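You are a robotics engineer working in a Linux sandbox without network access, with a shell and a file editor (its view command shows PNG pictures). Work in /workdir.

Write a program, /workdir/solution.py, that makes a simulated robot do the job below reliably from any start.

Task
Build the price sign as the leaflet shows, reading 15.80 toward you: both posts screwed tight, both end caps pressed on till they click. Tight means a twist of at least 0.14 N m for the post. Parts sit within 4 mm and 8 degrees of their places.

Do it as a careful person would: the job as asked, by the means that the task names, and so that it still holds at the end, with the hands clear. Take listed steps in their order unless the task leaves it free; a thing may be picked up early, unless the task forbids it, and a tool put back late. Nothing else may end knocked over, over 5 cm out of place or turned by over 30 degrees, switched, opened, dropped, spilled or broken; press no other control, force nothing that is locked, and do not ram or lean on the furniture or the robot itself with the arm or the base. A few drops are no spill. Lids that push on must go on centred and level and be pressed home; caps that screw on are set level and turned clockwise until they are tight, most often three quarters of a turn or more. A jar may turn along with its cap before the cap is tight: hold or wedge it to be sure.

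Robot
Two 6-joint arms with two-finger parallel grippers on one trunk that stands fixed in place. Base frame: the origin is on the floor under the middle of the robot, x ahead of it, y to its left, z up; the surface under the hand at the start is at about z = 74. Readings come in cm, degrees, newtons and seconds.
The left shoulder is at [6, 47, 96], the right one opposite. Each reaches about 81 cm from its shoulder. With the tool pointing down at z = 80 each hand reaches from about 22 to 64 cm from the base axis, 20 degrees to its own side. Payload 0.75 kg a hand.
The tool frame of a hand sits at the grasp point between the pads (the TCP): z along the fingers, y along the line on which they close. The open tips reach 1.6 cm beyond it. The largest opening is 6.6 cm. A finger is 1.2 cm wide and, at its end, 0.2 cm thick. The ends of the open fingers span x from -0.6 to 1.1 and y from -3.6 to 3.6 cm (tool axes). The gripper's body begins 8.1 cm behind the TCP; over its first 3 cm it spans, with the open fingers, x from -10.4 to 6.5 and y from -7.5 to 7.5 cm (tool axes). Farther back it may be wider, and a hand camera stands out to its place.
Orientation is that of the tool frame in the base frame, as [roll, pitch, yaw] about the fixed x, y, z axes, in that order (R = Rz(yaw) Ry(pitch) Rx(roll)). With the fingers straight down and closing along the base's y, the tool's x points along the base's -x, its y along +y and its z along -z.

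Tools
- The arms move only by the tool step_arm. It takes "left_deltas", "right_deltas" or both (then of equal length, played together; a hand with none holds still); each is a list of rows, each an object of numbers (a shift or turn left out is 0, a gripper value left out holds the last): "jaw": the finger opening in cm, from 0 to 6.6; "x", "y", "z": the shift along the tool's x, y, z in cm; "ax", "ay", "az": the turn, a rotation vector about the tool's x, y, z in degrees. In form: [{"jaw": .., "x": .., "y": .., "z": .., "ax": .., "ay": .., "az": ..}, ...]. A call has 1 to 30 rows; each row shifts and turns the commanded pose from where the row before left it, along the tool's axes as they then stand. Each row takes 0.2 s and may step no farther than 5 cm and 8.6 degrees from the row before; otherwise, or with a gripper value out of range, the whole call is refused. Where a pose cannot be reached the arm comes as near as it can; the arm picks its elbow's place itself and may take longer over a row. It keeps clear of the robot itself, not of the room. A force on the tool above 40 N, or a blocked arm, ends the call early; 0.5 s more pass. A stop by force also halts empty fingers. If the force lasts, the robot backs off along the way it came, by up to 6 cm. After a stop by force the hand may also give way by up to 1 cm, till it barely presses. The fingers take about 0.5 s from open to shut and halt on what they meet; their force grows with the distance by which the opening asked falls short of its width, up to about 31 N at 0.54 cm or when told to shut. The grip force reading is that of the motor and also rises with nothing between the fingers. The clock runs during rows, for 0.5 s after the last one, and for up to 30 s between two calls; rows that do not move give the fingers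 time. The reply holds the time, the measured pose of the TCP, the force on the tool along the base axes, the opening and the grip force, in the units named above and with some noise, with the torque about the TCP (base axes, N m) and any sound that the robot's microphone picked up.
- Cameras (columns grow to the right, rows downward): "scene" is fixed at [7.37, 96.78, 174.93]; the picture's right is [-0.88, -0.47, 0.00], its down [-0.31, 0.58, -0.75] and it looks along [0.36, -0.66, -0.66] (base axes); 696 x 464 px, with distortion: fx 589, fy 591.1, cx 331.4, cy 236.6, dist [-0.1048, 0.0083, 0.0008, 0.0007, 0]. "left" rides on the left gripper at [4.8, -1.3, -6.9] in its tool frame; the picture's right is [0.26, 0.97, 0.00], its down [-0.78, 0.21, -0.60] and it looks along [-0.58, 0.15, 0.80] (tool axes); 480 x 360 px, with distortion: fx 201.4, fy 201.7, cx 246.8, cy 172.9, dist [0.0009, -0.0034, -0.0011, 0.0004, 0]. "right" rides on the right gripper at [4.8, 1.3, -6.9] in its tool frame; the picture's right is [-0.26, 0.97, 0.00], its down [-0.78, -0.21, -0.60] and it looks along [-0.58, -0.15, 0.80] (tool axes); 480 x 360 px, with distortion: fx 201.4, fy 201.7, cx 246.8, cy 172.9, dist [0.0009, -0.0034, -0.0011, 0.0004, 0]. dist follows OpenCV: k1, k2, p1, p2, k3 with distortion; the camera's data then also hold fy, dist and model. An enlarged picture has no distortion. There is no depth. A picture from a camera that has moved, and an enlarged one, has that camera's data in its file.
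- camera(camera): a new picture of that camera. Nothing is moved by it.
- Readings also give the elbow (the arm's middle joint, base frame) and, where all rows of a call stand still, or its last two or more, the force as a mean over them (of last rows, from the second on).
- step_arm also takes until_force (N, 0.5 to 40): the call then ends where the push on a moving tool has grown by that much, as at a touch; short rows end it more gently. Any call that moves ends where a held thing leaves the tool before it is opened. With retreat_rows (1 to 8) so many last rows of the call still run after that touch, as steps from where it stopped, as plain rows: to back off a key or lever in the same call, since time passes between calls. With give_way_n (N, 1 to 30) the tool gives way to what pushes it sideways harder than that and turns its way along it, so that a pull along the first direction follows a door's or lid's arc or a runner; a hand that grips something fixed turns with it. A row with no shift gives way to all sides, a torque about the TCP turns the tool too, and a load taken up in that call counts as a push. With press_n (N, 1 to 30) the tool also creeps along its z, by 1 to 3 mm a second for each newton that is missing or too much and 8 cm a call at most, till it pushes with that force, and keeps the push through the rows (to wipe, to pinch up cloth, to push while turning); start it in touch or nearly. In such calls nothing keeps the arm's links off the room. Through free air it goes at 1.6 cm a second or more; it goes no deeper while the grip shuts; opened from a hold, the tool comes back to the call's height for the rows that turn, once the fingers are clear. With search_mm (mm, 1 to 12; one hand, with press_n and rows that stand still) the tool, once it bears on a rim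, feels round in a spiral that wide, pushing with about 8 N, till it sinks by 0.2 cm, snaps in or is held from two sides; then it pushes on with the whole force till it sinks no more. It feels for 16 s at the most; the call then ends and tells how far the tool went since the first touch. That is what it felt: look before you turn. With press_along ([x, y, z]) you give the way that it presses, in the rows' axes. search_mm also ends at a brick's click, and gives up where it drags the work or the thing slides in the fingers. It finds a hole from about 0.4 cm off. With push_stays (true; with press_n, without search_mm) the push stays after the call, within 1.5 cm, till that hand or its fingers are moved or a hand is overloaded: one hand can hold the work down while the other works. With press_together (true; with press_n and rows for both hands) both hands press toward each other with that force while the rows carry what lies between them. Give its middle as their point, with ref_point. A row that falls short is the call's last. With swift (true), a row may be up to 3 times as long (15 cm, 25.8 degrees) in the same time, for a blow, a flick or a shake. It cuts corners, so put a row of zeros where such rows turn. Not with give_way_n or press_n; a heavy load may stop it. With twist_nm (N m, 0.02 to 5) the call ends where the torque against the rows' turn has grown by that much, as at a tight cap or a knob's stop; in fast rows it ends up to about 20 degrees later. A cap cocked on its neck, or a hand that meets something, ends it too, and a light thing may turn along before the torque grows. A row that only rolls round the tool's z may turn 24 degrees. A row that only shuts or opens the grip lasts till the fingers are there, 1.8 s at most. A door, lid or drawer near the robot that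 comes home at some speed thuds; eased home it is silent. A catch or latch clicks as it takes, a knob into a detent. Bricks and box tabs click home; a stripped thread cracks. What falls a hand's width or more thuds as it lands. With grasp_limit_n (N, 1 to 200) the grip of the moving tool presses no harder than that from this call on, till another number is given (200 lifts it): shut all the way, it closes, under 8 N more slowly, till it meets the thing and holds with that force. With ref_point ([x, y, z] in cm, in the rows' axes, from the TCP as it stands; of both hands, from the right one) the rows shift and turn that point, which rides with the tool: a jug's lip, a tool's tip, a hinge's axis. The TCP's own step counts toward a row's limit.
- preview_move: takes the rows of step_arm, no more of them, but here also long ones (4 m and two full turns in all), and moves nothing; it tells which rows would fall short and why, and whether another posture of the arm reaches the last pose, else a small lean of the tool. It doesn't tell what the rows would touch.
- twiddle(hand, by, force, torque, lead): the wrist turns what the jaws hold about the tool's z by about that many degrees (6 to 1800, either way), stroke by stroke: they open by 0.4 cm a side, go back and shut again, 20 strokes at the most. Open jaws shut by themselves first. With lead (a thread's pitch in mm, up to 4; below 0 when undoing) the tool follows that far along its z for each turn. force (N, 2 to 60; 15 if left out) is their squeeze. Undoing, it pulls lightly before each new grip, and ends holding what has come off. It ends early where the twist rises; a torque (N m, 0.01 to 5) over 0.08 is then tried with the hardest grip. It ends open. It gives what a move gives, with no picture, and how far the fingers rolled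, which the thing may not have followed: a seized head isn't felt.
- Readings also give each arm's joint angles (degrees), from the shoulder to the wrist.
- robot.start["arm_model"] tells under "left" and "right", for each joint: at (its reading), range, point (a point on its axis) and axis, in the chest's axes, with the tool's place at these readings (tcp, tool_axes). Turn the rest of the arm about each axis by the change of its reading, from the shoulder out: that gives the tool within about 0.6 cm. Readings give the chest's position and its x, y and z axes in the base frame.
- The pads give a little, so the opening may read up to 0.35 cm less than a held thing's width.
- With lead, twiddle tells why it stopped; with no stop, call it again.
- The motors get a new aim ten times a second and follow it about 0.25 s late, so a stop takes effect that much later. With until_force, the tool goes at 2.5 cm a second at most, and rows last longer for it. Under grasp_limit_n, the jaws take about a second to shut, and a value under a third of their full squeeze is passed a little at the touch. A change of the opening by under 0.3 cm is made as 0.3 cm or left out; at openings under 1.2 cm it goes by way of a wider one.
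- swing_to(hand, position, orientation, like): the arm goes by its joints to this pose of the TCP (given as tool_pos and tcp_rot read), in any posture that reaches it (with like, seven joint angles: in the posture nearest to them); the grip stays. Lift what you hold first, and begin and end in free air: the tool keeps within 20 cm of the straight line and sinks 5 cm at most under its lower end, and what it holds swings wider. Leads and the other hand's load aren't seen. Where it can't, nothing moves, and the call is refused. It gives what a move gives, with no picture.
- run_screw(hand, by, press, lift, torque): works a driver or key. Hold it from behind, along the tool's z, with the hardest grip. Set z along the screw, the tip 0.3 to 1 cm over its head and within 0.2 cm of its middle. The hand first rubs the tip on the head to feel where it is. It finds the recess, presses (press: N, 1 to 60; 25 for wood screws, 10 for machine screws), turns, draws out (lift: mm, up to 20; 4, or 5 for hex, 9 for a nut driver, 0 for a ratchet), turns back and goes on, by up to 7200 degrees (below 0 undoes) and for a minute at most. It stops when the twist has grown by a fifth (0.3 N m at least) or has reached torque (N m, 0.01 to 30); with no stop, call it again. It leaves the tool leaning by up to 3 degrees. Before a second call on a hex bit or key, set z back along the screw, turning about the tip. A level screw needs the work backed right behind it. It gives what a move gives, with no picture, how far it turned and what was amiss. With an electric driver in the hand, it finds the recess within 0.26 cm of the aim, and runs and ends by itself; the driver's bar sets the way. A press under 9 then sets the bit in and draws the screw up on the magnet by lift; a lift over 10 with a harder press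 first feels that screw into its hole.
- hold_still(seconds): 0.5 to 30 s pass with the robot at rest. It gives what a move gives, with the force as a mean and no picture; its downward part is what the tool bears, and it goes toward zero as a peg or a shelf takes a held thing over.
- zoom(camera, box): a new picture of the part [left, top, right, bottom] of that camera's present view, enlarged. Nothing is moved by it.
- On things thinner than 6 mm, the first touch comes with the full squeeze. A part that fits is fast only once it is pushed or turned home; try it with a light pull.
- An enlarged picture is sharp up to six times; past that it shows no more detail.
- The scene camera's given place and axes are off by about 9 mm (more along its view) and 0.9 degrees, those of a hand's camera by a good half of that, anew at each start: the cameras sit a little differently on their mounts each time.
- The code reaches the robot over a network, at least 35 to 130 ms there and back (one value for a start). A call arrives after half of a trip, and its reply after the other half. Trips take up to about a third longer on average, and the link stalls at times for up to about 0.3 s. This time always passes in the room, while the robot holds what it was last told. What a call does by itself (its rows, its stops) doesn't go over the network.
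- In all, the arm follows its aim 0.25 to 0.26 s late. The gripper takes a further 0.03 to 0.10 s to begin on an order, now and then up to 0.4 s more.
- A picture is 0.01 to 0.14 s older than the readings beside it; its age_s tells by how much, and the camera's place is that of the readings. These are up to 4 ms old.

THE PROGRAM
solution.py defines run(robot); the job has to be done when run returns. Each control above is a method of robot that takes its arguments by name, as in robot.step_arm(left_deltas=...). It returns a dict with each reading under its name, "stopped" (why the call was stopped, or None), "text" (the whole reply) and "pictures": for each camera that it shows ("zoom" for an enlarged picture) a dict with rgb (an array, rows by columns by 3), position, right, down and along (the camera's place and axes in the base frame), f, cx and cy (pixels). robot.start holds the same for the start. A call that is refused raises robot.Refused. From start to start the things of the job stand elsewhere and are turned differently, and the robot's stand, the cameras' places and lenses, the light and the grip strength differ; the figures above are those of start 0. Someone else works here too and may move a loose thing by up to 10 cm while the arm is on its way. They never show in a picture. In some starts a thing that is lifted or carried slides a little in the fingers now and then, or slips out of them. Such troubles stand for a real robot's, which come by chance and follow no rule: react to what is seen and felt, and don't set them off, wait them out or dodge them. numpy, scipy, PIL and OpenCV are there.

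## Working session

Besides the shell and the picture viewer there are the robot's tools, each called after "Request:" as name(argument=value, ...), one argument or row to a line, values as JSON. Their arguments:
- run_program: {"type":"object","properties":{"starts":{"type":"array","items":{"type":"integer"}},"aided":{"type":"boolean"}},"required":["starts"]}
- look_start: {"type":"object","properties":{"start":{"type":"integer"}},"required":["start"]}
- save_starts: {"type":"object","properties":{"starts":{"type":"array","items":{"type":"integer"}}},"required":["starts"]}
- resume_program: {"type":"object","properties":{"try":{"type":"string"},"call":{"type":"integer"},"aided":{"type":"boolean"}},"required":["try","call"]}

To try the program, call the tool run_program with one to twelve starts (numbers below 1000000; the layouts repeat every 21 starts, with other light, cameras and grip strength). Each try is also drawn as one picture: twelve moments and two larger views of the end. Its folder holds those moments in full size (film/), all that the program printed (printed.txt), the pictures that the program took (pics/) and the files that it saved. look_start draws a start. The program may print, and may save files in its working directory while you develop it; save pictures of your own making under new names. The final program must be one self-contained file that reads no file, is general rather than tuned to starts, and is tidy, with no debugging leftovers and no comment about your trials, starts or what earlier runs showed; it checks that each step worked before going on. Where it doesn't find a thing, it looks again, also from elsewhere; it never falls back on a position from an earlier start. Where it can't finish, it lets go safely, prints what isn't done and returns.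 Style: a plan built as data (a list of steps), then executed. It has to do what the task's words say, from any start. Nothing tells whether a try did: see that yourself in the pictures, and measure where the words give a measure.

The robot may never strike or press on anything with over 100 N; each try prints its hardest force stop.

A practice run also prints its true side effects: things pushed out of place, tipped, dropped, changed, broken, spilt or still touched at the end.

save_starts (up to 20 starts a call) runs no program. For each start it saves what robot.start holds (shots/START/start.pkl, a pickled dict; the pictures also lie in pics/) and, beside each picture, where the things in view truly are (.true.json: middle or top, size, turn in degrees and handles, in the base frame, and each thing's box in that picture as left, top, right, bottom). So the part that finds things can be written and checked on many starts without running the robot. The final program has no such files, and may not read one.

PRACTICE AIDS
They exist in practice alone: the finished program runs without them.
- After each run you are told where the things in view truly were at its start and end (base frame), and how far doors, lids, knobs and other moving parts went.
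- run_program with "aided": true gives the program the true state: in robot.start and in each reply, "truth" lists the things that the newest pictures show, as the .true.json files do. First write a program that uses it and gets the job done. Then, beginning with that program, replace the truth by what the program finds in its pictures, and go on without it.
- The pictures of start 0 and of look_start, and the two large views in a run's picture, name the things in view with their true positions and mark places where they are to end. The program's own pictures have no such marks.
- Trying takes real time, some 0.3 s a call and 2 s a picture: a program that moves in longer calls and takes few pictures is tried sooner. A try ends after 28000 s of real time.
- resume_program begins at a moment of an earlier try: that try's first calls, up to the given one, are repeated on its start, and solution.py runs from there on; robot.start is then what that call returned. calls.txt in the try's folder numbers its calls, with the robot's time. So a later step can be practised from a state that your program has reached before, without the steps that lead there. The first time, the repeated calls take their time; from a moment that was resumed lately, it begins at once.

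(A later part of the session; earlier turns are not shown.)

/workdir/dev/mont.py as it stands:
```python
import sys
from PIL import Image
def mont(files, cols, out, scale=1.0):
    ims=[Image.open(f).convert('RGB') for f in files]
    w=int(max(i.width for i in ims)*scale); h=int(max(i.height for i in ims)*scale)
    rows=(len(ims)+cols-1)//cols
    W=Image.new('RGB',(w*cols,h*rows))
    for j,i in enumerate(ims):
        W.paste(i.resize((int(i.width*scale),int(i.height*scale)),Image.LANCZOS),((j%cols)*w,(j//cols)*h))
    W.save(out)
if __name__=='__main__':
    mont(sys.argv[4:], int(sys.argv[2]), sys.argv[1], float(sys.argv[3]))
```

```bash
cd /workdir; rm -f /tmp/m.png; python3 dev/mont.py /tmp/m.png 3 0.9 runs/036_start220/v/{180,181,184,186,187,185}.jpg; grep -E "^  \[" runs/036_start220/log.txt | cut -c1-900 | tail -3
```

```text
  [265 step_arm] {} stopped in row 11 (left hand): the held thing left the tool; the commanded pose is now the | ['time_s: 403.6']
  [898 step_arm] {'press_n': 7, 'press_along': [-0.259939600323035, -0.0024828786037304758, 0.9656216854935852], 'search_mm': 3} stopped in row 8 (right hand): the force on the tool passed its limit at 40 N (the reading | ['time_s: 1181.7', 'the right tool went since the first touch: [0.21, 0.04, 0.03]', 'stops so far: 1, the hardest at 40 N']
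```

View /tmp/m.png

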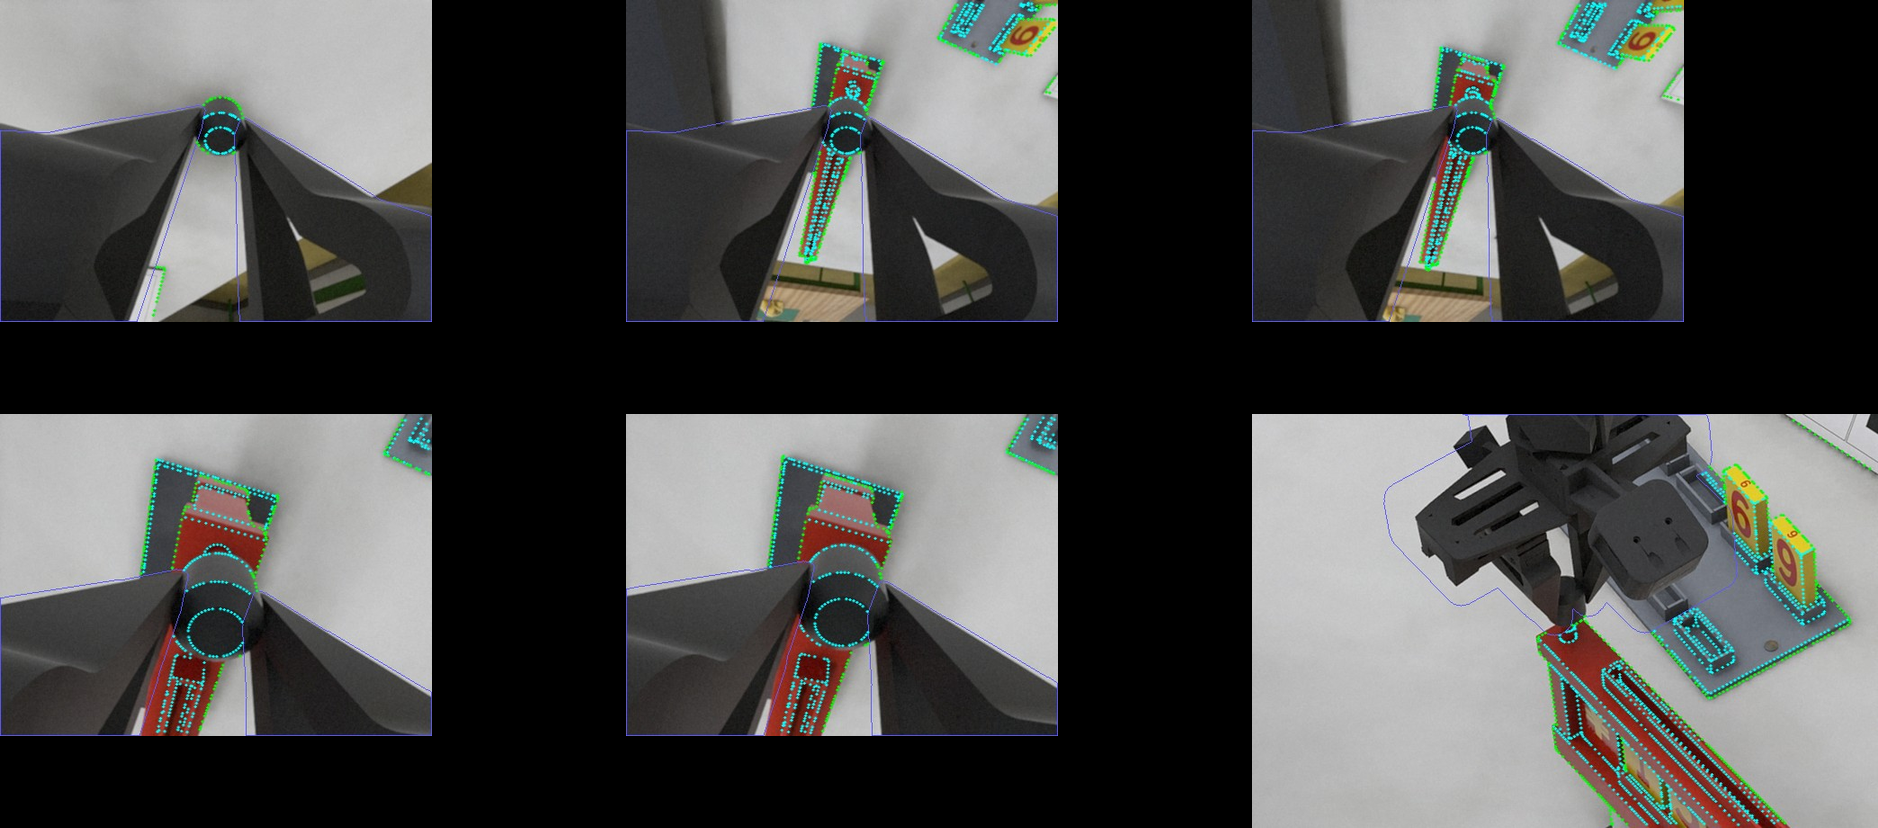

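```bash
cd /workdir; f=runs/036_start215/log.txt; sed -n '/## 11 /,/## 12 /p' $f | cut -c1-220 | head -60; sed -n '/## 19 /,/## 22 /p' $f | cut -c1-330 | grep -vE "^  v[0-9]+ .*\) *$" | head -60
```

```text
## 11 draw the base within reach call 238 cpu 72 wall 330
  v059 [243] left f197 0.1s  (5)
  v060 [245] left f360 0.1s  (3)
   drag [-0.42  0.39  0.19] [-1.64 -1.7  -0.44] [27.6 -3.6 -5.8] 0.83
   drag [0.28 0.34 0.31] [-1.84 -1.94 -0.66] [25.9  0.4 -3.3] 0.8
   drag [0.38 0.02 0.45] [-2.11 -1.96 -0.8 ] [25.2  1.5 -1.9] 0.77
  [256 step_arm] {} stopped in row 8 (left hand): the held thing left the tool; the commanded pose is now the  | ['time_s: 432.9']
  v061 [261] left f197 0.1s base:0.08 stud:0.09 (4)
  v062 [261] left f197 0.1s  (4)
  pull left -9.0 [-13.98  -0.76   0.01] pred err [ 0.23  1.22  0.   -0.    0.01 -7.29] [55.57  4.3  74.  ] -67.67294647916776
  v063 [268] right f197 0.1s  (3)
  v064 [270] right f333 0.1s base:0.73 (3)
   drag [-0.05 -0.47  0.17] [-2.24  1.68 -0.43] [29.5  5.5 -3.7] 0.77
  [280 step_arm] {} stopped in row 8 (right hand): the held thing left the tool; the commanded pose is now the | ['time_s: 465.7']
  v065 [285] right f197 0.2s base:0.43 stud:0.09 (4)
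  v066 [285] right f197 0.2s base:0.34 stud:0.08 (4)
  v067 [285] right f197 0.2s base:0.73 stud:0.17 (4)
  pull right 9.0 [-13.94  -1.31  -0.  ] pred err [-0.03  1.16  0.    0.   -0.01  3.86] [53.58  5.65 74.  ] -79.27997752660849
  v068 [287] right f197 0.2s base:0.38 leaflet:0.74 stud:0.09 (5)
  v069 [287] right f197 0.2s base:0.56 tile "5":0.42 stud:0.12 (6)
   DOUBT 0.567377034894564 0.5127115625640357
  v070 [287] right f197 0.4s base:0.02 tile "5":0.45 stud:0.30 (6)
  v071 [289] right f347 0.2s stud:0.00 (3)
  v072 [295] right f197 0.2s base:0.60 leaflet:0.60 tile "9":0.59 stud:0.21 (5)
  v073 [295] right f197 0.2s base:0.54 leaflet:0.61 tile "9":0.62 stud:0.28 (5)
  v074 [295] right f197 0.2s base:0.50 leaflet:0.60 tile "9":0.63 stud:0.28 (5)
  pull right 9.0 [-13.82  -2.25  -0.01] pred err [-0.01  0.03  0.    0.   -0.   -0.03] [53.07  5.63 74.  ] -77.0252853458045
  v075 [297] right f197 0.2s stud:0.10 (5)
  v076 [299] right f347 0.2s stud:0.04 (4)
  v077 [305] right f197 0.2s leaflet:0.74 stud:0.00 (4)
  v078 [305] right f197 0.2s leaflet:0.74 stud:0.01 (4)
   DOUBT 0.5693151607809561 0.587428531401378
  v079 [305] right f197 0.3s base:0.00 leaflet:0.74 stud:0.35 (5)
!! TROUBLE draw the base within reach : the base is not where it was
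  v080 [312] scene f551 0.5s frame:0.55 card:0.38 flash:0.31 tile "1":0.63 tile "9":0.74 (19)
   examine base scene [53.57  3.66 74.7 ] -77.0 1.0 [0.91 0.82 0.82 0.94 1.   0.83 0.82 0.8  0.97 1.  ]
  v081 [316] right f197 0.1s base:0.72 (3)
  v082 [318] right f348 0.1s  (3)
   drag [ 0.5  -0.89  0.03] [-3.01  2.86 -0.2 ] [29.5  0.7 -6.8] 0.74
   drag [ 1.63 -1.58  0.04] [-4.15  3.97 -0.22] [32.1 -4.9 -6.1] 0.74
  [326 step_arm] {} stopped in row 30 (right hand): the arm was blocked; the commanded pose is now the measure | ['time_s: 533.4', 'stops so far: 1']
  v083 [331] right f197 0.1s stud:0.66 (3)
  pull right 9.0 [-13.38   4.12  -0.  ] pred err [ 0.39 -0.07 -0.   -0.   -0.    1.23] [50.31  4.44 74.  ] -92.14660371880898
  v084 [336] left f197 0.1s stud:0.29 (3)
  v085 [338] left f357 0.1s  (2)
   drag [0.02 0.5  0.05] [-1.85 -1.49 -0.3 ] [24.2 -1.9 -0.8] 0.74
   drag [ 0.19  0.25 -0.02] [-1.98 -1.67 -0.29] [17.9  5.1  0.2] 0.74
   drag [-0.02 -0.21  0.02] [-1.97 -1.52 -0.3 ] [16.4  5.3  0.4] 0.74
  v086 [353] left f197 0.1s  (3)
  pull left -9.0 [-9.48 -1.08  0.  ] pred err [-0.25 -0.11  0.   -0.01 -0.   -1.57] [44.59  4.36 74.  ] -66.216561186231
  v087 [360] right f197 0.1s  (5)
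  v088 [362] right f353 0.1s  (2)
   drag [ 0.21 -0.56  0.21] [-2.19  1.11 -0.46] [26.9  9.2 -5.6] 0.83
   drag [ 0.6  -0.35  0.36] [-2.61  1.35 -0.72] [24.7  3.1 -3.8] 0.8
   drag [0.27 0.31 0.47] [-2.8   1.14 -0.8 ] [21.5 -0.2 -1.2] 0.77
  v089 [375] right f197 0.1s left cap:0.61 stud:0.71 (6)
  pull right 9.0 [-10.22  -2.13   0.  ] pred err [ 0.4  -0.1  -0.   -0.    0.    1.47] [38.83  2.9  74.  ] -93.20737062039798
== saved s12 at call 375
## 12 screw the left post tight call 375 cpu 80 wall 468
## 19 seat the tile "0" call 806 cpu 96 wall 882
   jaw 0.9 1.0 lean 22.42291700401969 skew 0.0
   at [ 0.32 -0.03  1.26  0.1  -1.34 -0.33] [ 10.5 -13.   18.6]
  [835 step_arm] {'press_n': 7, 'press_along': [0.42040202131446636, -0.005229453877397037, 0.9073228715764324], 'search_mm': 3}  | ['time_s: 1202.2', 'the left tool went since the first touch: [-0.04, 0.38, -0.49]', 'stops so far: 1']
   DOUBT 0.5411852422609521 0.5699207255901998
   DOUBT 0.5420415780099276 0.6245030092956382
   DOUBT 0.5376936888715463 0.6308364872775538
   at [ 0.45 -0.08  0.85  0.26 -4.84  0.26] [-2.9  3.1 -1.3]
   DOUBT 0.527422731832171 0.6640181193225412
!! TROUBLE seat the tile "0" : the left arm cannot reach that pose
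   jaw 0.9 1.0 lean 22.547810840158515 skew 0.0
   DOUBT 0.5269788125540432 0.5798835371206981
   at [ 0.42  0.03  1.49  0.36 -1.21 -0.26] [  9.4 -12.9  15.9]
  [878 step_arm] {'press_n': 7, 'press_along': [0.3970428277689613, -0.007125041414987779, 0.9177724264221648], 'search_mm': 3} stopped in row 8 (left hand): the force on the tool passed its limit at 40 N (the readings | ['time_s: 1268.0', 'the left tool went since the first touch: [-0.46, -0.48, -0.68]', 'stops so far: 2, the h
   DOUBT 0.5427086555210128 0.7453470535284765
   DOUBT 0.5404117280351723 0.5392243046913195
   DOUBT 0.5369610220838654 0.5356212642943513
   at [ 0.8   0.02  0.82  0.77 -2.22 -0.31] [-3.5  5.3 -2.4]
   DOUBT 0.39083284546777014 0.5781417610630095
   DOUBT 0.4435541899836818 0.4725777489196475
   DOUBT 0.46807350771651185 0.6893639802741042
   at [-0.09 -0.19  1.39  0.21 -0.55 -0.32] [ 6.6 -6.4 11.7]
  [891 step_arm] {'press_n': 7, 'press_along': [0.5741931874650602, 0.012910529840063864, 0.8186180438317597], 'search_mm': 3}  | ['time_s: 1295.7', 'the left tool went since the first touch: [-0.02, -0.06, -0.04]', 'stops so far: 2, the hardest at 40 N']
   DOUBT 0.4874085270250063 0.49416923964422005
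   DOUBT 0.48447648976544844 0.5075801902006771
   DOUBT 0.48070829153737443 0.5113935249417071
   at [-0.08 -0.07  1.49  0.85 -1.31 -0.44] [-0.8  1.4  0.8]
   DOUBT 0.41042833384539607 0.35491900667843396
   DOUBT 0.3958216675189668 0.3279172288406995
   DOUBT 0.4042898106773499 0.44211661816657755
   DOUBT 0.3878066603107883 0.42468937675612656
   DOUBT 0.40271508753860413 0.35620436676312084
   DOUBT 0.40376759780510846 0.3971514928948691
   DOUBT 0.4042296452367197 0.42409806804699995
   DOUBT 0.4269474322567269 0.45028293131651737
   DOUBT 0.438859233857444 0.45281332009031244
   DOUBT 0.4297152529861183 0.45989209259344277
!! TROUBLE seat the tile "0" : the tile "0" has shifted in the fingers
   DOUBT 0.5024758406041946 0.47881623446485005
   DOUBT 0.4344287248726071 0.3668934773159813
   DOUBT 0.39486731927441 0.42136252304034644
   DOUBT 0.415608162475419 0.4249875246198051
   DOUBT 0.3759504745044854 0.42224624189630533
   DOUBT 0.4081001544896711 0.41198145973807376
   DOUBT 0.4071344775486733 0.4128167919636124
   DOUBT 0.3981489595303282 0.40766274830156557
   DOUBT 0.4673359692477511 0.6029976881496669
   at [ 0.19  0.04  1.53 -0.05 -0.98  0.93] [ 8.4 -6.5 14.3]
  [921 step_arm] {'press_n': 7, 'press_along': [0.6141929769888543, 0.005443339960451408, 0.7891370964962965], 'search_mm': 3}  | ['time_s: 1341.9', 'the left tool went since the first touch: [0.02, -0.03, -0.23]', 'stops so far: 2, the hardest at 40 N']
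   at [ 0.42  0.1   1.4   0.1  -2.73  4.57] [-2.   2.6  0.1]
   DOUBT 0.4001242067026882 0.3738176694465171
   DOUBT 0.5746472265698235 0.4987403187855946
   DOUBT 0.4127110282288632 0.6361038900688694
   DOUBT 0.4694671890668108 0.649428065558797
   DOUBT 0.4746926312537705 0.6676774937473968
   DOUBT 0.4536982815333218 0.6661162695993178
   at [-1.88 -0.38  2.05 -2.66 15.96 -2.16] [ 8.7 -2.9 16.2]
  [936 step_arm] {'press_n': 7, 'press_along': [0.6177163138358364, -0.0009198254651551813, 0.7864004765646523], 'search_mm': 3}  | ['time_s: 1365.0', 'the left tool went since the first touch: [0.83, 0.55, 0.03]', 'stops so far: 2, the hardest at 40 N']
   DOUBT 0.49844927407263945 0.5103811852288844
   DOUBT 0.49535705173076744 0.5104987290742065
```

```bash
cd /workdir; f=runs/036_start212/log.txt; grep -E "^##" $f | cut -c1-80 | tail -14; grep -B6 -A6 -m1 "TROUBLE draw" $f | cut -c1-220;  sed -n '/## 19 /,/## 22 /p' $f | cut -c1-400 | head -64
```

```text
## 9 lay the frame ready call 219 cpu 54 wall 285
## 10 lay the rail ready call 242 cpu 55 wall 308
## 11 draw the base within reach call 262 cpu 56 wall 325
## 12 screw the left post tight call 410 cpu 63 wall 473
## 13 screw the right post tight call 562 cpu 65 wall 620
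## 14 seat the frame call 722 cpu 68 wall 775
## 15 seat the tile "1" call 748 cpu 69 wall 798
## 16 seat the tile "5" call 778 cpu 72 wall 826
## 17 seat the tile "." call 807 cpu 74 wall 856
## 18 seat the tile "8" call 833 cpu 75 wall 880
## 19 seat the tile "0" call 862 cpu 77 wall 909
## 20 seat the rail call 900 cpu 80 wall 945
## 21 press the left cap on call 933 cpu 82 wall 994
## end call 1078 cpu 96 wall 1204
  v067 [285] left f197 0.1s  (3)
  pull left -9.0 [-8.71 -5.87  0.  ] pred err [-0.09 -0.1  -0.    0.   -0.   -0.95] [62.18  8.8  74.  ] -78.33541204078885
  v068 [287] left f197 0.1s  (2)
  v069 [287] left f197 0.1s  (2)
   DOUBT 0.40776960025203796 0.43395076309942
  v070 [287] left f197 0.2s base:0.05 stud:0.21 (3)
!! TROUBLE draw the base within reach : the base is not where it was
  v071 [294] scene f527 0.3s card:0.48 flash:0.63 tile "9":0.65 (19)
   examine base scene [62.14  8.75 74.69] -79.0 1.0 [0.89 0.89 0.91 0.56 0.9  0.89 0.87 0.89 0.92 0.89]
  v072 [298] left f197 0.1s  (3)
  v073 [300] left f315 0.1s  (2)
   drag [-0.11  0.24  0.04] [-1.92 -2.8  -0.16] [ 13.7   5.9 -10.2] 0.74
   drag [-0.24 -0.54  0.09] [-1.75 -2.42 -0.22] [10.3  7.1 -7.5] 0.74
## 19 seat the tile "0" call 862 cpu 77 wall 909
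  v174 [865] left f197 0.1s rack:0.68 (4)
  v175 [867] left f340 0.1s rack:0.48 (4)
   jaw 0.9 1.0 lean 15.079113939249188 skew 0.0
  v176 [876] left f197 0.1s rack:0.58 tile "0":1.00 (4)
!! TROUBLE seat the tile "0" : the left arm finds no free way
!! TROUBLE seat the tile "0" : the left arm finds no free way
  v177 [887] left f197 0.1s tile "0":0.98 (3)
  v178 [889] scene f3053 0.2s frame:0.56 tile "0":0.92 (8)
  v179 [890] left f419 0.1s tile "0":0.97 (3)
  v180 [891] left f418 0.1s tile "0":0.97 (3)
  v181 [897] left f197 0.1s tile "0":1.00 (3)
   at [-0.02 -0.   -0.07 -0.15  0.87 -0.12] [  9.1 -12.5  13. ]
  v182 [900] left f197 0.2s tile "5":0.74 (7)
   sits [-0.01 -0.04  0.    0.08  0.62  0.05]
== saved s20 at call 900
## 20 seat the rail call 900 cpu 80 wall 945
  v183 [907] right f197 0.1s  (3)
  v184 [909] right f339 0.0s  (1)
   jaw 2.69 2.8 lean 15.117140505701657 skew 0.0
  v185 [913] right f197 0.1s rail:1.00 (3)
  v186 [918] right f197 0.2s rail:1.00 (2)
  v187 [920] scene f1169 0.3s rail:0.94 (8)
  v188 [921] right f197 0.2s rail:1.00 (2)
  v189 [924] right f197 0.2s rail:1.00 (3)
  v190 [927] right f197 0.2s rail:1.00 (2)
   at [ 0.05  0.    2.58  0.32  0.45 -0.04] [17.6 26.2  7.9]
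  [928 step_arm] {'press_n': 7, 'press_along': [-0.266647798047461, 0.009782438457644914, 0.9637443933387262], 'search_mm': 3} stopped in row 8 (right hand): it sank and bears again, or is held from two sides; the com | ['time_s: 1264.9', 'the right tool went since the first touch: [0.05, -0.36, -2.64]', 'stops so far: 2, the hardest at 40 N']
  v191 [930] right f197 0.2s rail:1.00 (2)
   at [ 0.44  0.06 -0.01  1.36  1.06  0.03] [-6.5 -9.4 -3.8]
  v192 [933] right f197 0.2s  (3)
   sits [ 0.02  0.    0.    0.17 -0.1   0.02]
== saved s21 at call 933
## 21 press the left cap on call 933 cpu 82 wall 994
  v193 [938] left f197 0.1s  (7)
  v194 [940] left f336 0.0s  (1)
   jaw 2.07 2.2 lean 0.35180949326651 skew 0.0
  v195 [949] left f197 0.1s left cap:0.93 (7)
  v196 [952] left f197 0.2s left cap:0.98 (5)
  v197 [954] scene f3129 0.2s left cap:1.00 (5)
  v198 [955] left f383 0.2s left cap:0.92 (4)
  v199 [958] left f361 0.2s left cap:0.92 (4)
  v200 [964] left f197 0.2s frame:0.74 left cap:0.78 (5)
   at [-0.27 -0.17  1.24  1.08  1.22  0.19] [ 4.6 -2.4 19.1]
  [965 step_arm] {'press_n': 7, 'press_along': [0.026694160875997814, -0.009995351029938992, 0.9995936748148411], 'search_mm': 3} stopped in row 8 (left hand): it sank and bears again, or is held from two sides; the comm | ['time_s: 1309.2', 'the left tool went since the first touch: [-0.41, -0.48, -0.77]', 'stops so far: 2, the hardest at 40 N']
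  v201 [967] left f197 0.2s frame:0.72 left cap:0.74 (5)
   at [-0.08  0.34  0.52  0.1   0.82  0.06] [ 0.5 -1.1  0.5]
  [968 step_arm] {'press_n': 8, 'press_along': [0.02876689032407864, -0.011622171865706788, 0.9995185796868085]}  | ['time_s: 1312.5', 'stops so far: 2, the hardest at 40 N']
  v202 [970] left f197 0.3s rail:0.37 left cap:0.73 (5)
   pressed 8 [-0.34  0.14  0.43 -0.57  1.51  0.24] [-0.02 -0.05  9.46 -0.03  0.16 -0.05] ['stopped', 'text', 'time_s', 'left_tool_pos', 'left_tcp_rot', 'left_ft_force', 'left_mean force', 'left_torque', 'left_gripper_width', 'left_finger_force', 'left_joint angles', 'left_elbow', 'right_tool_pos', 'right_tcp_rot', 'right_ft_force', 'right_mean force', 'right_torque', 'right_gripper_width', 'right_
  [971 step_arm] {'press_n': 14, 'press_along': [0.03926115425732035, -0.02866341607158174, 0.9988177863566736]}  | ['time_s: 1315.8', 'stops so far: 2, the hardest at 40 N']
  v203 [973] left f197 0.2s frame:0.54 rail:0.31 left cap:0.75 (5)
   pressed 14 [-0.75 -0.07  0.5  -0.96  3.1   0.65] [-0.02 -0.05  9.46 -0.03  0.16 -0.05] ['stopped', 'text', 'time_s', 'left_tool_pos', 'left_tcp_rot', 'left_ft_force', 'left_mean force', 'left_torque', 'left_gripper_width', 'left_finger_force', 'left_joint angles', 'left_elbow', 'right_tool_pos', 'right_tcp_rot', 'right_ft_force', 'right_mean force', 'right_torque', 'right_gripper_width', 'right
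  [974 step_arm] {'press_n': 20, 'press_along': [0.05984397690935727, -0.05481905707627176, 0.9967013441377143]}  | ['time_s: 1319.1', 'stops so far: 2, the hardest at 40 N']
  v204 [976] left f197 0.2s frame:0.67 rail:0.30 left cap:0.57 (5)
  v205 [976] left f197 0.2s frame:0.67 rail:0.30 left cap:0.76 (5)
   pressed 20 [-1.06 -0.24  0.54 -2.77  4.35  0.83] [-0.02 -0.05  9.47 -0.03  0.16 -0.05] ['stopped', 'text', 'time_s', 'left_tool_pos', 'left_tcp_rot', 'left_ft_force', 'left_mean force', 'left_torque', 'left_gripper_width', 'left_finger_force', 'left_joint angles', 'left_elbow', 'right_tool_pos', 'right_tcp_rot', 'right_ft_force', 'right_mean force', 'right_torque', 'right_gripper_width', 'right
  [977 step_arm] {'press_n': 26, 'press_along': [0.08602918451850833, -0.08189158914963958, 0.9929213196596263]}  | ['time_s: 1322.6', 'stops so far: 2, the hardest at 40 N']
  v206 [979] left f197 0.2s frame:0.56 rail:0.39 left cap:0.65 (5)
  v207 [979] left f197 0.2s frame:0.58 rail:0.40 left cap:0.95 (5)
   pressed 26 [-1.02 -0.32  0.67 -7.    3.71  1.63] [-0.02 -0.05  9.47 -0.03  0.17 -0.05] ['stopped', 'text', 'time_s', 'left_tool_pos', 'left_tcp_rot', 'left_ft_force', 'left_mean force', 'left_torque', 'left_gripper_width', 'left_finger_force', 'left_joint angles', 'left_elbow', 'right_tool_pos', 'right_tcp_rot', 'right_ft_force', 'right_mean force', 'right_torque', 'right_gripper_width', 'right
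  v208 [982] left f197 0.4s card stand:0.65 card:0.35 (7)
   cap [-13.69   0.01  10.17]
!! TROUBLE press the left cap on : the left cap did not click
```

```bash
cd /workdir && wc -l src/*.py dev/*.py
```

```text
   104 src/a_geometry.py
   172 src/b_shapes.py
    91 src/c_kinematics.py
   127 src/d_belief.py
   232 src/e_vision.py
   166 src/f_arm.py
   227 src/g_cell.py
   177 src/h_grasps.py
   296 src/i_find.py
   260 src/j_skills.py
   204 src/k_job.py
    72 dev/arm0.py
    88 dev/dbg.py
    24 dev/draw.py
    34 dev/drive.py
     6 dev/ed.py
    55 dev/exp.py
     4 dev/fake.py
    67 dev/kin.py
    15 dev/layouts.py
    22 dev/models.py
    12 dev/mont.py
     9 dev/plot.py
    18 dev/sol_stage.py
    24 dev/stored.py
    47 dev/t_cal.py
    29 dev/t_cal2.py
    30 dev/t_dims.py
     7 dev/t_f.py
    48 dev/t_find.py
    15 dev/t_find0.py
    23 dev/t_find2.py
    20 dev/t_fk.py
    15 dev/t_fric.py
    18 dev/t_g.py
    35 dev/t_geo.py
    16 dev/t_glyph.py
    30 dev/t_lag.py
    19 dev/t_lag2.py
    30 dev/t_plan.py
    15 dev/t_pull.py
    28 dev/t_replay.py
    20 dev/t_stress.py
    20 dev/t_stress2.py
    60 dev/t_tip.py
    18 dev/t_tip2.py
    40 dev/t_tip3.py
    12 dev/t_tip4.py
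   336 dev/vis.py
  3437 total
```

```bash
cd /workdir && cat src/a_geometry.py src/b_shapes.py
```

```text
"""Builds the price sign: posts, frame, price tiles, top rail, end caps and offer card.

Every part has a model that is fitted to the edges in the cameras' pictures. One Kalman filter holds the
poses of the parts together with the errors of the arms and cameras, so each picture also calibrates the
robot. Lengths are in cm, angles in degrees unless a comment says otherwise.
"""
import itertools
from collections import namedtuple

import cv2
import numpy as np
from scipy.spatial.transform import Rotation

TABLE = 74.0
X, Y, Z = np.eye(3)


class Trouble(Exception):
    """A step did not come out as it should."""


# ---------------------------------------------------------------- geometry

def unit(v):
    v = np.asarray(v, float)
    return v / (np.linalg.norm(v, axis=-1, keepdims=True) + 1e-12)


def soft(x, lo, hi):
    return np.clip((x - lo) / (hi - lo), 0, 1)


def skew(v):
    return np.array([[0.0, -v[2], v[1]], [v[2], 0.0, -v[0]], [-v[1], v[0], 0.0]])


def pose(p=(0, 0, 0), R=np.eye(3)):
    p, R = np.asarray(p, float), np.asarray(R, float)
    T = np.zeros(np.broadcast_shapes(p.shape[:-1], R.shape[:-2]) + (4, 4))
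    T[..., :3, :3], T[..., :3, 3], T[..., 3, 3] = R, p, 1
    return T


def turn(axis, degrees):
    """The pose turned about an axis through the origin; degrees may be an array."""
    a, K = np.radians(degrees)[..., None, None], skew(unit(axis))
    return pose(R=np.eye(3) + np.sin(a) * K + (1 - np.cos(a)) * (K @ K))


def inv(T):
    R = np.swapaxes(T[..., :3, :3], -1, -2)
    return pose(-(R @ T[..., :3, 3:])[..., 0], R)


def apply(T, P):
    return np.asarray(P, float) @ T[:3, :3].T + T[:3, 3]


def twist(T):
    """A pose as a shift and a rotation vector in radians."""
    return np.r_[T[:3, 3], Rotation.from_matrix(T[:3, :3]).as_rotvec()]


def untwist(v):
    return pose(v[:3], Rotation.from_rotvec(v[3:]).as_matrix())


def adjoint(T):
    R = T[:3, :3]
    return np.block([[R, skew(T[:3, 3]) @ R], [np.zeros((3, 3)), R]])


def apart(A, B):
    """The distance and the angle between two poses."""
    v = twist(inv(A) @ B)
    return np.linalg.norm(v[:3]), np.degrees(np.linalg.norm(v[3:]))


def between(A, B, shares):
    v = twist(inv(A) @ B)
    return np.array([A @ untwist(v * s) for s in shares])


def angle(a, b):
    return np.degrees(np.arccos(np.clip((unit(a) * unit(b)).sum(-1), -1, 1)))


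def heading(T):
    return np.degrees(np.arctan2(T[..., 1, 0], T[..., 0, 0]))


def aligning(a, b):
    """The least turn that takes direction a to direction b."""
    axis = np.cross(a, b)
    return turn(axis if np.linalg.norm(axis) > 1e-9 else np.cross(a, (0.6, 0.48, 0.64)), angle(a, b))


def about(point, T):
    return pose(point) @ T @ pose(-np.asarray(point, float))


def slack(cm=0, degrees=0):
    """How far a pose may be off, along and about its own axes."""
    return np.r_[np.broadcast_to(cm, 3), np.radians(np.broadcast_to(degrees, 3))].astype(float)
from a_geometry import *
# ---------------------------------------------------------------- shapes

def slab(length, width, z0, z1, x=0.0, y=0.0, taper=0.0):
    """A block; its top is drawn in by taper, or its underside if that is negative."""
    return [(x - length / 2 + d, x + length / 2 - d, y - width / 2 + d, y + width / 2 - d, z)
            for z, d in ((z0, max(-taper, 0)), (z1, max(taper, 0)))]


def pocket(length, width, wall, z0, z1, x=0.0, y=0.0):
    return ([slab(length + 2 * wall, wall, z0, z1, x, y + s * (width + wall) / 2) for s in (-1, 1)]
            + [slab(wall, width, z0, z1, x + s * (length + wall) / 2, y) for s in (-1, 1)])


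class Shape:
    """A body of one colour, made of blocks, turned pieces and the rims of holes.

    A block lies between two level rectangles (x0, x1, y0, y1, z), a turned piece is (x, y, [(z, radius), ...])
    and a hole is (x, y, z, radius, +1 or -1 for the side it opens to). Bulk, if given, is a coarser list of
    blocks for collision checks.
    """

    def __init__(self, colour, blocks=(), lathes=(), holes=(), bulk=None, step=0.2):
        self.colour, self.lathes = colour, lathes
        self.rods = np.array([(x, y, z0, z1, (r0 + r1) / 2) for x, y, outline in lathes
                              for (z0, r0), (z1, r1) in zip(outline, outline[1:]) if z1 > z0]).reshape(-1, 5)
        corners = [self.corners(block) for block in blocks]
        self.planes = np.array([self.faces(c) for c in corners]).reshape(-1, 6, 4)
        rings = [[self.ring(x, y, z, r, 20) for z, r in outline] for x, y, outline in lathes]
        self.hulls = [c.reshape(8, 3) for c in corners] + [np.vstack(pair) for r in rings for pair in zip(r, r[1:])]
        points = np.vstack(self.hulls)
        self.low, self.high = points.min(0), points.max(0)
        self.middle, self.span = (self.low + self.high) / 2, np.linalg.norm(self.high - self.low)
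        self.box = np.array(list(itertools.product(*zip(self.low, self.high))))
        solid = [self.corners(block).reshape(8, 3) for block in bulk or blocks]
        self.solids = np.array([np.r_[(c.min(0) + c.max(0)) / 2, np.ptp(c, axis=0) / 2, 0] for c in solid]
                               + [(x, y, (z0 + z1) / 2, 0, 0, (z1 - z0) / 2, r) for x, y, z0, z1, r in self.rods])
        self.edges = self.trace(corners, holes, step)
        skin = np.vstack([self.edges[:, :3]] + [self.ring(x, y, z, r, 12) for x, y, z0, z1, r in self.rods
                                                for z in np.arange(z0 + 1, z1, 1.0)])
        self.skin, self.footing = (skin[np.unique(np.round(skin / size), axis=0, return_index=True)[1]] for size in (0.9, 2.2))

    @staticmethod
    def corners(block):
        return np.array([[[(r[i], r[2 + j], r[4]) for r in block] for j in (0, 1)] for i in (0, 1)], float)

    @staticmethod
    def ring(x, y, z, r, count):
        a = np.linspace(0, 2 * np.pi, count, endpoint=False)
        return np.c_[x + r * np.cos(a), y + r * np.sin(a), np.full(count, z)]

    @staticmethod
    def faces(c):
        planes = []
        for axis, side in itertools.product(range(3), (0, 1)):
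            f = c.take(side, axis)
            n = unit(np.cross(f[1, 1] - f[0, 0], f[1, 0] - f[0, 1]))
            n *= np.sign(n @ (f.mean((0, 1)) - c.mean((0, 1, 2))))
            planes.append(np.r_[n, n @ f[0, 0]])
        return planes

    def trace(self, corners, holes, step):
        """Points on the edges: place, tangent, the normals of the two faces, and whether the edge is a crease."""
        straight, curved = [], []
        for c, planes in zip(corners, self.planes):
            for k, si, sj in itertools.product(range(3), (0, 1), (0, 1)):
                i, j = [a for a in range(3) if a != k]
                a, b = np.moveaxis(c, k, 2)[si, sj]
                n = max(2, int(np.linalg.norm(b - a) / step))
                rest = np.r_[unit(b - a), planes[2 * i + si, :3], planes[2 * j + sj, :3]]
                straight += [np.r_[a + (b - a) * (m + 0.5) / n, rest] for m in range(n)]
        for x, y, outline in self.lathes:
            closed = [(outline[0][0], 0), *outline, (outline[-1][0], 0)]
            for (z0, r0), (z, r), (z1, r1) in zip(closed, closed[1:], closed[2:]):
                for u in self.ring(0, 0, 0, 1, max(16, int(r * 9 / step))):
                    curved.append(np.r_[(x, y, z) + r * u, np.cross(Z, u),
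                                        unit(u * (z - z0) - Z * (r - r0)), unit(u * (z1 - z) - Z * (r1 - r))])
        E = np.array(straight + curved)
        around = [self.inside(E[:, :3] + 0.02 * (a * E[:, 6:9] + b * E[:, 9:])) for a, b in ((1, -1), (-1, 1), (1, 1))]
        filled = np.sum(around, axis=0)
        real = (filled == 2) | np.where(np.arange(len(E)) < len(straight), filled == 0, ~around[2])
        rims = [np.r_[(x, y, z) + r * u, np.cross(Z, u), s * Z, s * Z, 2]
                for x, y, z, r, s in holes for u in self.ring(0, 0, 0, 1, 24)]
        return np.vstack([np.c_[E, filled == 2][real]] + rims)

    def inside(self, P):
        hit = (np.einsum('pi,bfi->pbf', P, self.planes[..., :3]) < self.planes[..., 3]).all(2).any(1)
        for x, y, z0, z1, r in self.rods:
            hit |= (np.hypot(P[:, 0] - x, P[:, 1] - y) < r) & (P[:, 2] > z0) & (P[:, 2] < z1)
        return hit

    def distance(self, P):
        """Signed distance of points from the body's bulk."""
        d = np.abs(P[:, None] - self.solids[:, :3]) - self.solids[:, 3:6]
        flat = (np.linalg.norm(np.maximum(d[..., :2], 0), axis=2) + np.minimum(d[..., :2].max(2), 0) - self.solids[:, 6])
        d = np.stack([flat, d[..., 2]])
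        return (np.linalg.norm(np.maximum(d, 0), axis=0) + np.minimum(d.max(0), 0)).min(1)

    def first_hit(self, c, D, shrink=0.0):
        """For rays c + t D: the least t at which they meet the body."""
        D = np.where(np.abs(D) < 1e-9, 1e-9, D)
        a, b = (self.low - c) / D, (self.high - c) / D
        near = np.minimum(a, b).max(1) < np.maximum(a, b).min(1)
        out, D = np.full(len(D), np.inf), D[near]
        if not len(D):
            return out
        normals = self.planes[..., :3].reshape(-1, 3)
        rate = (D @ normals.T + 1e-12).reshape(len(D), -1, 6)
        t = (self.planes[..., 3] - shrink - self.planes[..., :3] @ c) / rate
        spans = [(np.where(rate < 0, t, -np.inf).max(2), np.where(rate > 0, t, np.inf).min(2))]
        for x, y, z0, z1, r in self.rods:
            o = c[:2] - (x, y)
            A, B = (D[:, :2] ** 2).sum(1), D[:, :2] @ o
            s = np.sqrt(np.maximum(B * B - A * (o @ o - (r - 2 * shrink) ** 2), 0))
            a, b = (z0 + shrink - c[2]) / D[:, 2], (z1 - shrink - c[2]) / D[:, 2]
            spans.append((np.maximum((-B - s) / A, np.minimum(a, b))[:, None],
                          np.minimum((-B + s) / A, np.maximum(a, b))[:, None]))
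        enter, leave = (np.hstack(ends) for ends in zip(*spans))
        out[near] = np.where((enter < leave) & (enter > 0), enter, np.inf).min(1)
        return out

    def seen_from(self, c):
        """The edge points that face a camera at c: place, tangent, outward direction, whether on the outline."""
        E = self.edges
        to = unit(c - E[:, :3])
        f1, f2 = (to * E[:, 6:9]).sum(1), (to * E[:, 9:12]).sum(1)
        outline = (np.minimum(f1, f2) < 0) & (E[:, 12] == 0)
        out = [np.c_[E[:, :6], E[:, 6:9] + E[:, 9:12], outline][(np.maximum(f1, f2) > 0.05) | (E[:, 12] == 1)]]
        for x, y, profile in self.lathes:
            far, bearing = np.hypot(c[0] - x, c[1] - y) + 1e-6, np.arctan2(c[1] - y, c[0] - x)
            for (z0, r0), (z1, r1) in zip(profile, profile[1:]):
                k = (r0 + (r1 - r0) / (z1 - z0) * (c[2] - z0)) / far if z1 - z0 > 0.15 else 1
                for a in (bearing + np.arccos(k), bearing - np.arccos(k)) if abs(k) < 1 else ():
                    u = np.array([np.cos(a), np.sin(a), 0])
                    p0, p1 = (x, y, z0) + r0 * u, (x, y, z1) + r1 * u
                    n = max(2, int((z1 - z0) / 0.12))
                    places = p0 + (np.arange(n)[:, None] + 0.5) / n * (p1 - p0)
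                    out.append(np.c_[places, np.tile(np.r_[unit(p1 - p0), u, 1], (n, 1))])
        return np.vstack(out)


# A part's own axes: x along the reading direction, z up, the origin in the middle of its underside.
STUD_X, PIN_X = 9.0, 13.7
BASE_TOP, POST_TOP, BEAM_TOP, POCKET_TOP, UPRIGHT_TOP, RAIL_TOP = 1.4, 8.0, 2.2, 3.6, 8.5, 1.4
RACK_SLOTS = [(x, y) for y in (-3.5, 3.5) for x in (-8.1, -2.7, 2.7, 8.1)]
SLOT_X = [-6.45 + 4.3 * i for i in range(5)]
RACK_TOP, STAND_TOP = 0.5, 0.4
STUDS = np.array([(s * STUD_X, 0, BASE_TOP) for s in (-1, 1)])

BASE = Shape('black', [slab(27, 10, 0, 0.25, taper=-0.25), slab(27, 10, 0.25, 1.15), slab(27, 10, 1.15, BASE_TOP, taper=0.25)])
STUD = Shape('metal', lathes=[(0, 0, [(0, 0.4), (0.95, 0.4), (1.1, 0.28)])], step=0.1)
SPIGOT = Shape('metal', lathes=[(0, 0, [(POST_TOP, 0.6), (9.3, 0.6), (9.6, 0.4)])])
POST = Shape('metal', lathes=[(0, 0, [(0, 1.25), (POST_TOP, 1.25), *SPIGOT.lathes[0][2]])], holes=[(0, 0, 0, 0.45, -1)])
CAP = Shape('black', lathes=[(0, 0, [(0, 1.1), (1.8, 1.1), (2.2, 0.65)])], step=0.12)
TILE = Shape('yellow', [slab(3.6, 1.0, 0, 6.2)])
CARD = Shape('white', [slab(18, 0.5, 0, 7.5)])
FLASH = Shape('yellow', [slab(6, 0.04, 0, 7.5, -6, -0.26)])
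STAND = Shape('grey', [slab(15, 3.6, 0, STAND_TOP)] + [slab(11, 0.6, STAND_TOP, 2.0, y=s * 0.65) for s in (-1, 1)])
RACK = Shape('grey', [slab(23.2, 10.8, 0, RACK_TOP)]
             + [b for x, y in RACK_SLOTS for b in pocket(3.8, 1.2, 0.25, RACK_TOP, 1.7, x, y)],
             bulk=[slab(23.2, 10.8, 0, RACK_TOP)] + [slab(20.6, 1.7, 0, 1.7, y=y) for y in (-3.5, 3.5)], step=0.3)
FRAME = Shape('red', [slab(29, 2.8, 0, BEAM_TOP), slab(4.0, 1.0, BEAM_TOP, 8.35, -10.8)]
              + [slab(1.3, 2.4, BEAM_TOP, UPRIGHT_TOP, s * PIN_X) for s in (-1, 1)]
              + [slab(21.5, 0.22, BEAM_TOP, POCKET_TOP, SLOT_X[2], s * 0.74) for s in (-1, 1)]
              + [slab(0.55, 1.26, BEAM_TOP, POCKET_TOP, x + 2.15) for x in SLOT_X[:4]]
              + [slab(0.2, 1.26, BEAM_TOP, POCKET_TOP, SLOT_X[2] + s * 10.65) for s in (-1, 1)],
              lathes=[(s * PIN_X, 0, [(UPRIGHT_TOP, 0.4), (10.7, 0.4), (11.1, 0.22)]) for s in (-1, 1)])
RAIL = Shape('red', [slab(29.4, 2.8, 0, RAIL_TOP)] + pocket(18.25, 0.7, 0.25, RAIL_TOP, 2.8),
             holes=[(s * PIN_X, 0, RAIL_TOP, 0.47, 1) for s in (-1, 1)])
LEAFLET = Shape('printed', [((-21, 21, 0, 0.4, 0), (-21, 21, 15.1, 15.5, 26.3))], step=0.5,
                bulk=[slab(42, 19 - y, 0, (y + 1.5) * 1.74, y=(19 + y) / 2) for y in np.arange(0, 15, 1.5)])
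EASEL = Shape('grey', [((-21, 21, 0, 19, 0), (-21, 21, 15.1, 15.5, 26.3))], step=5)
```

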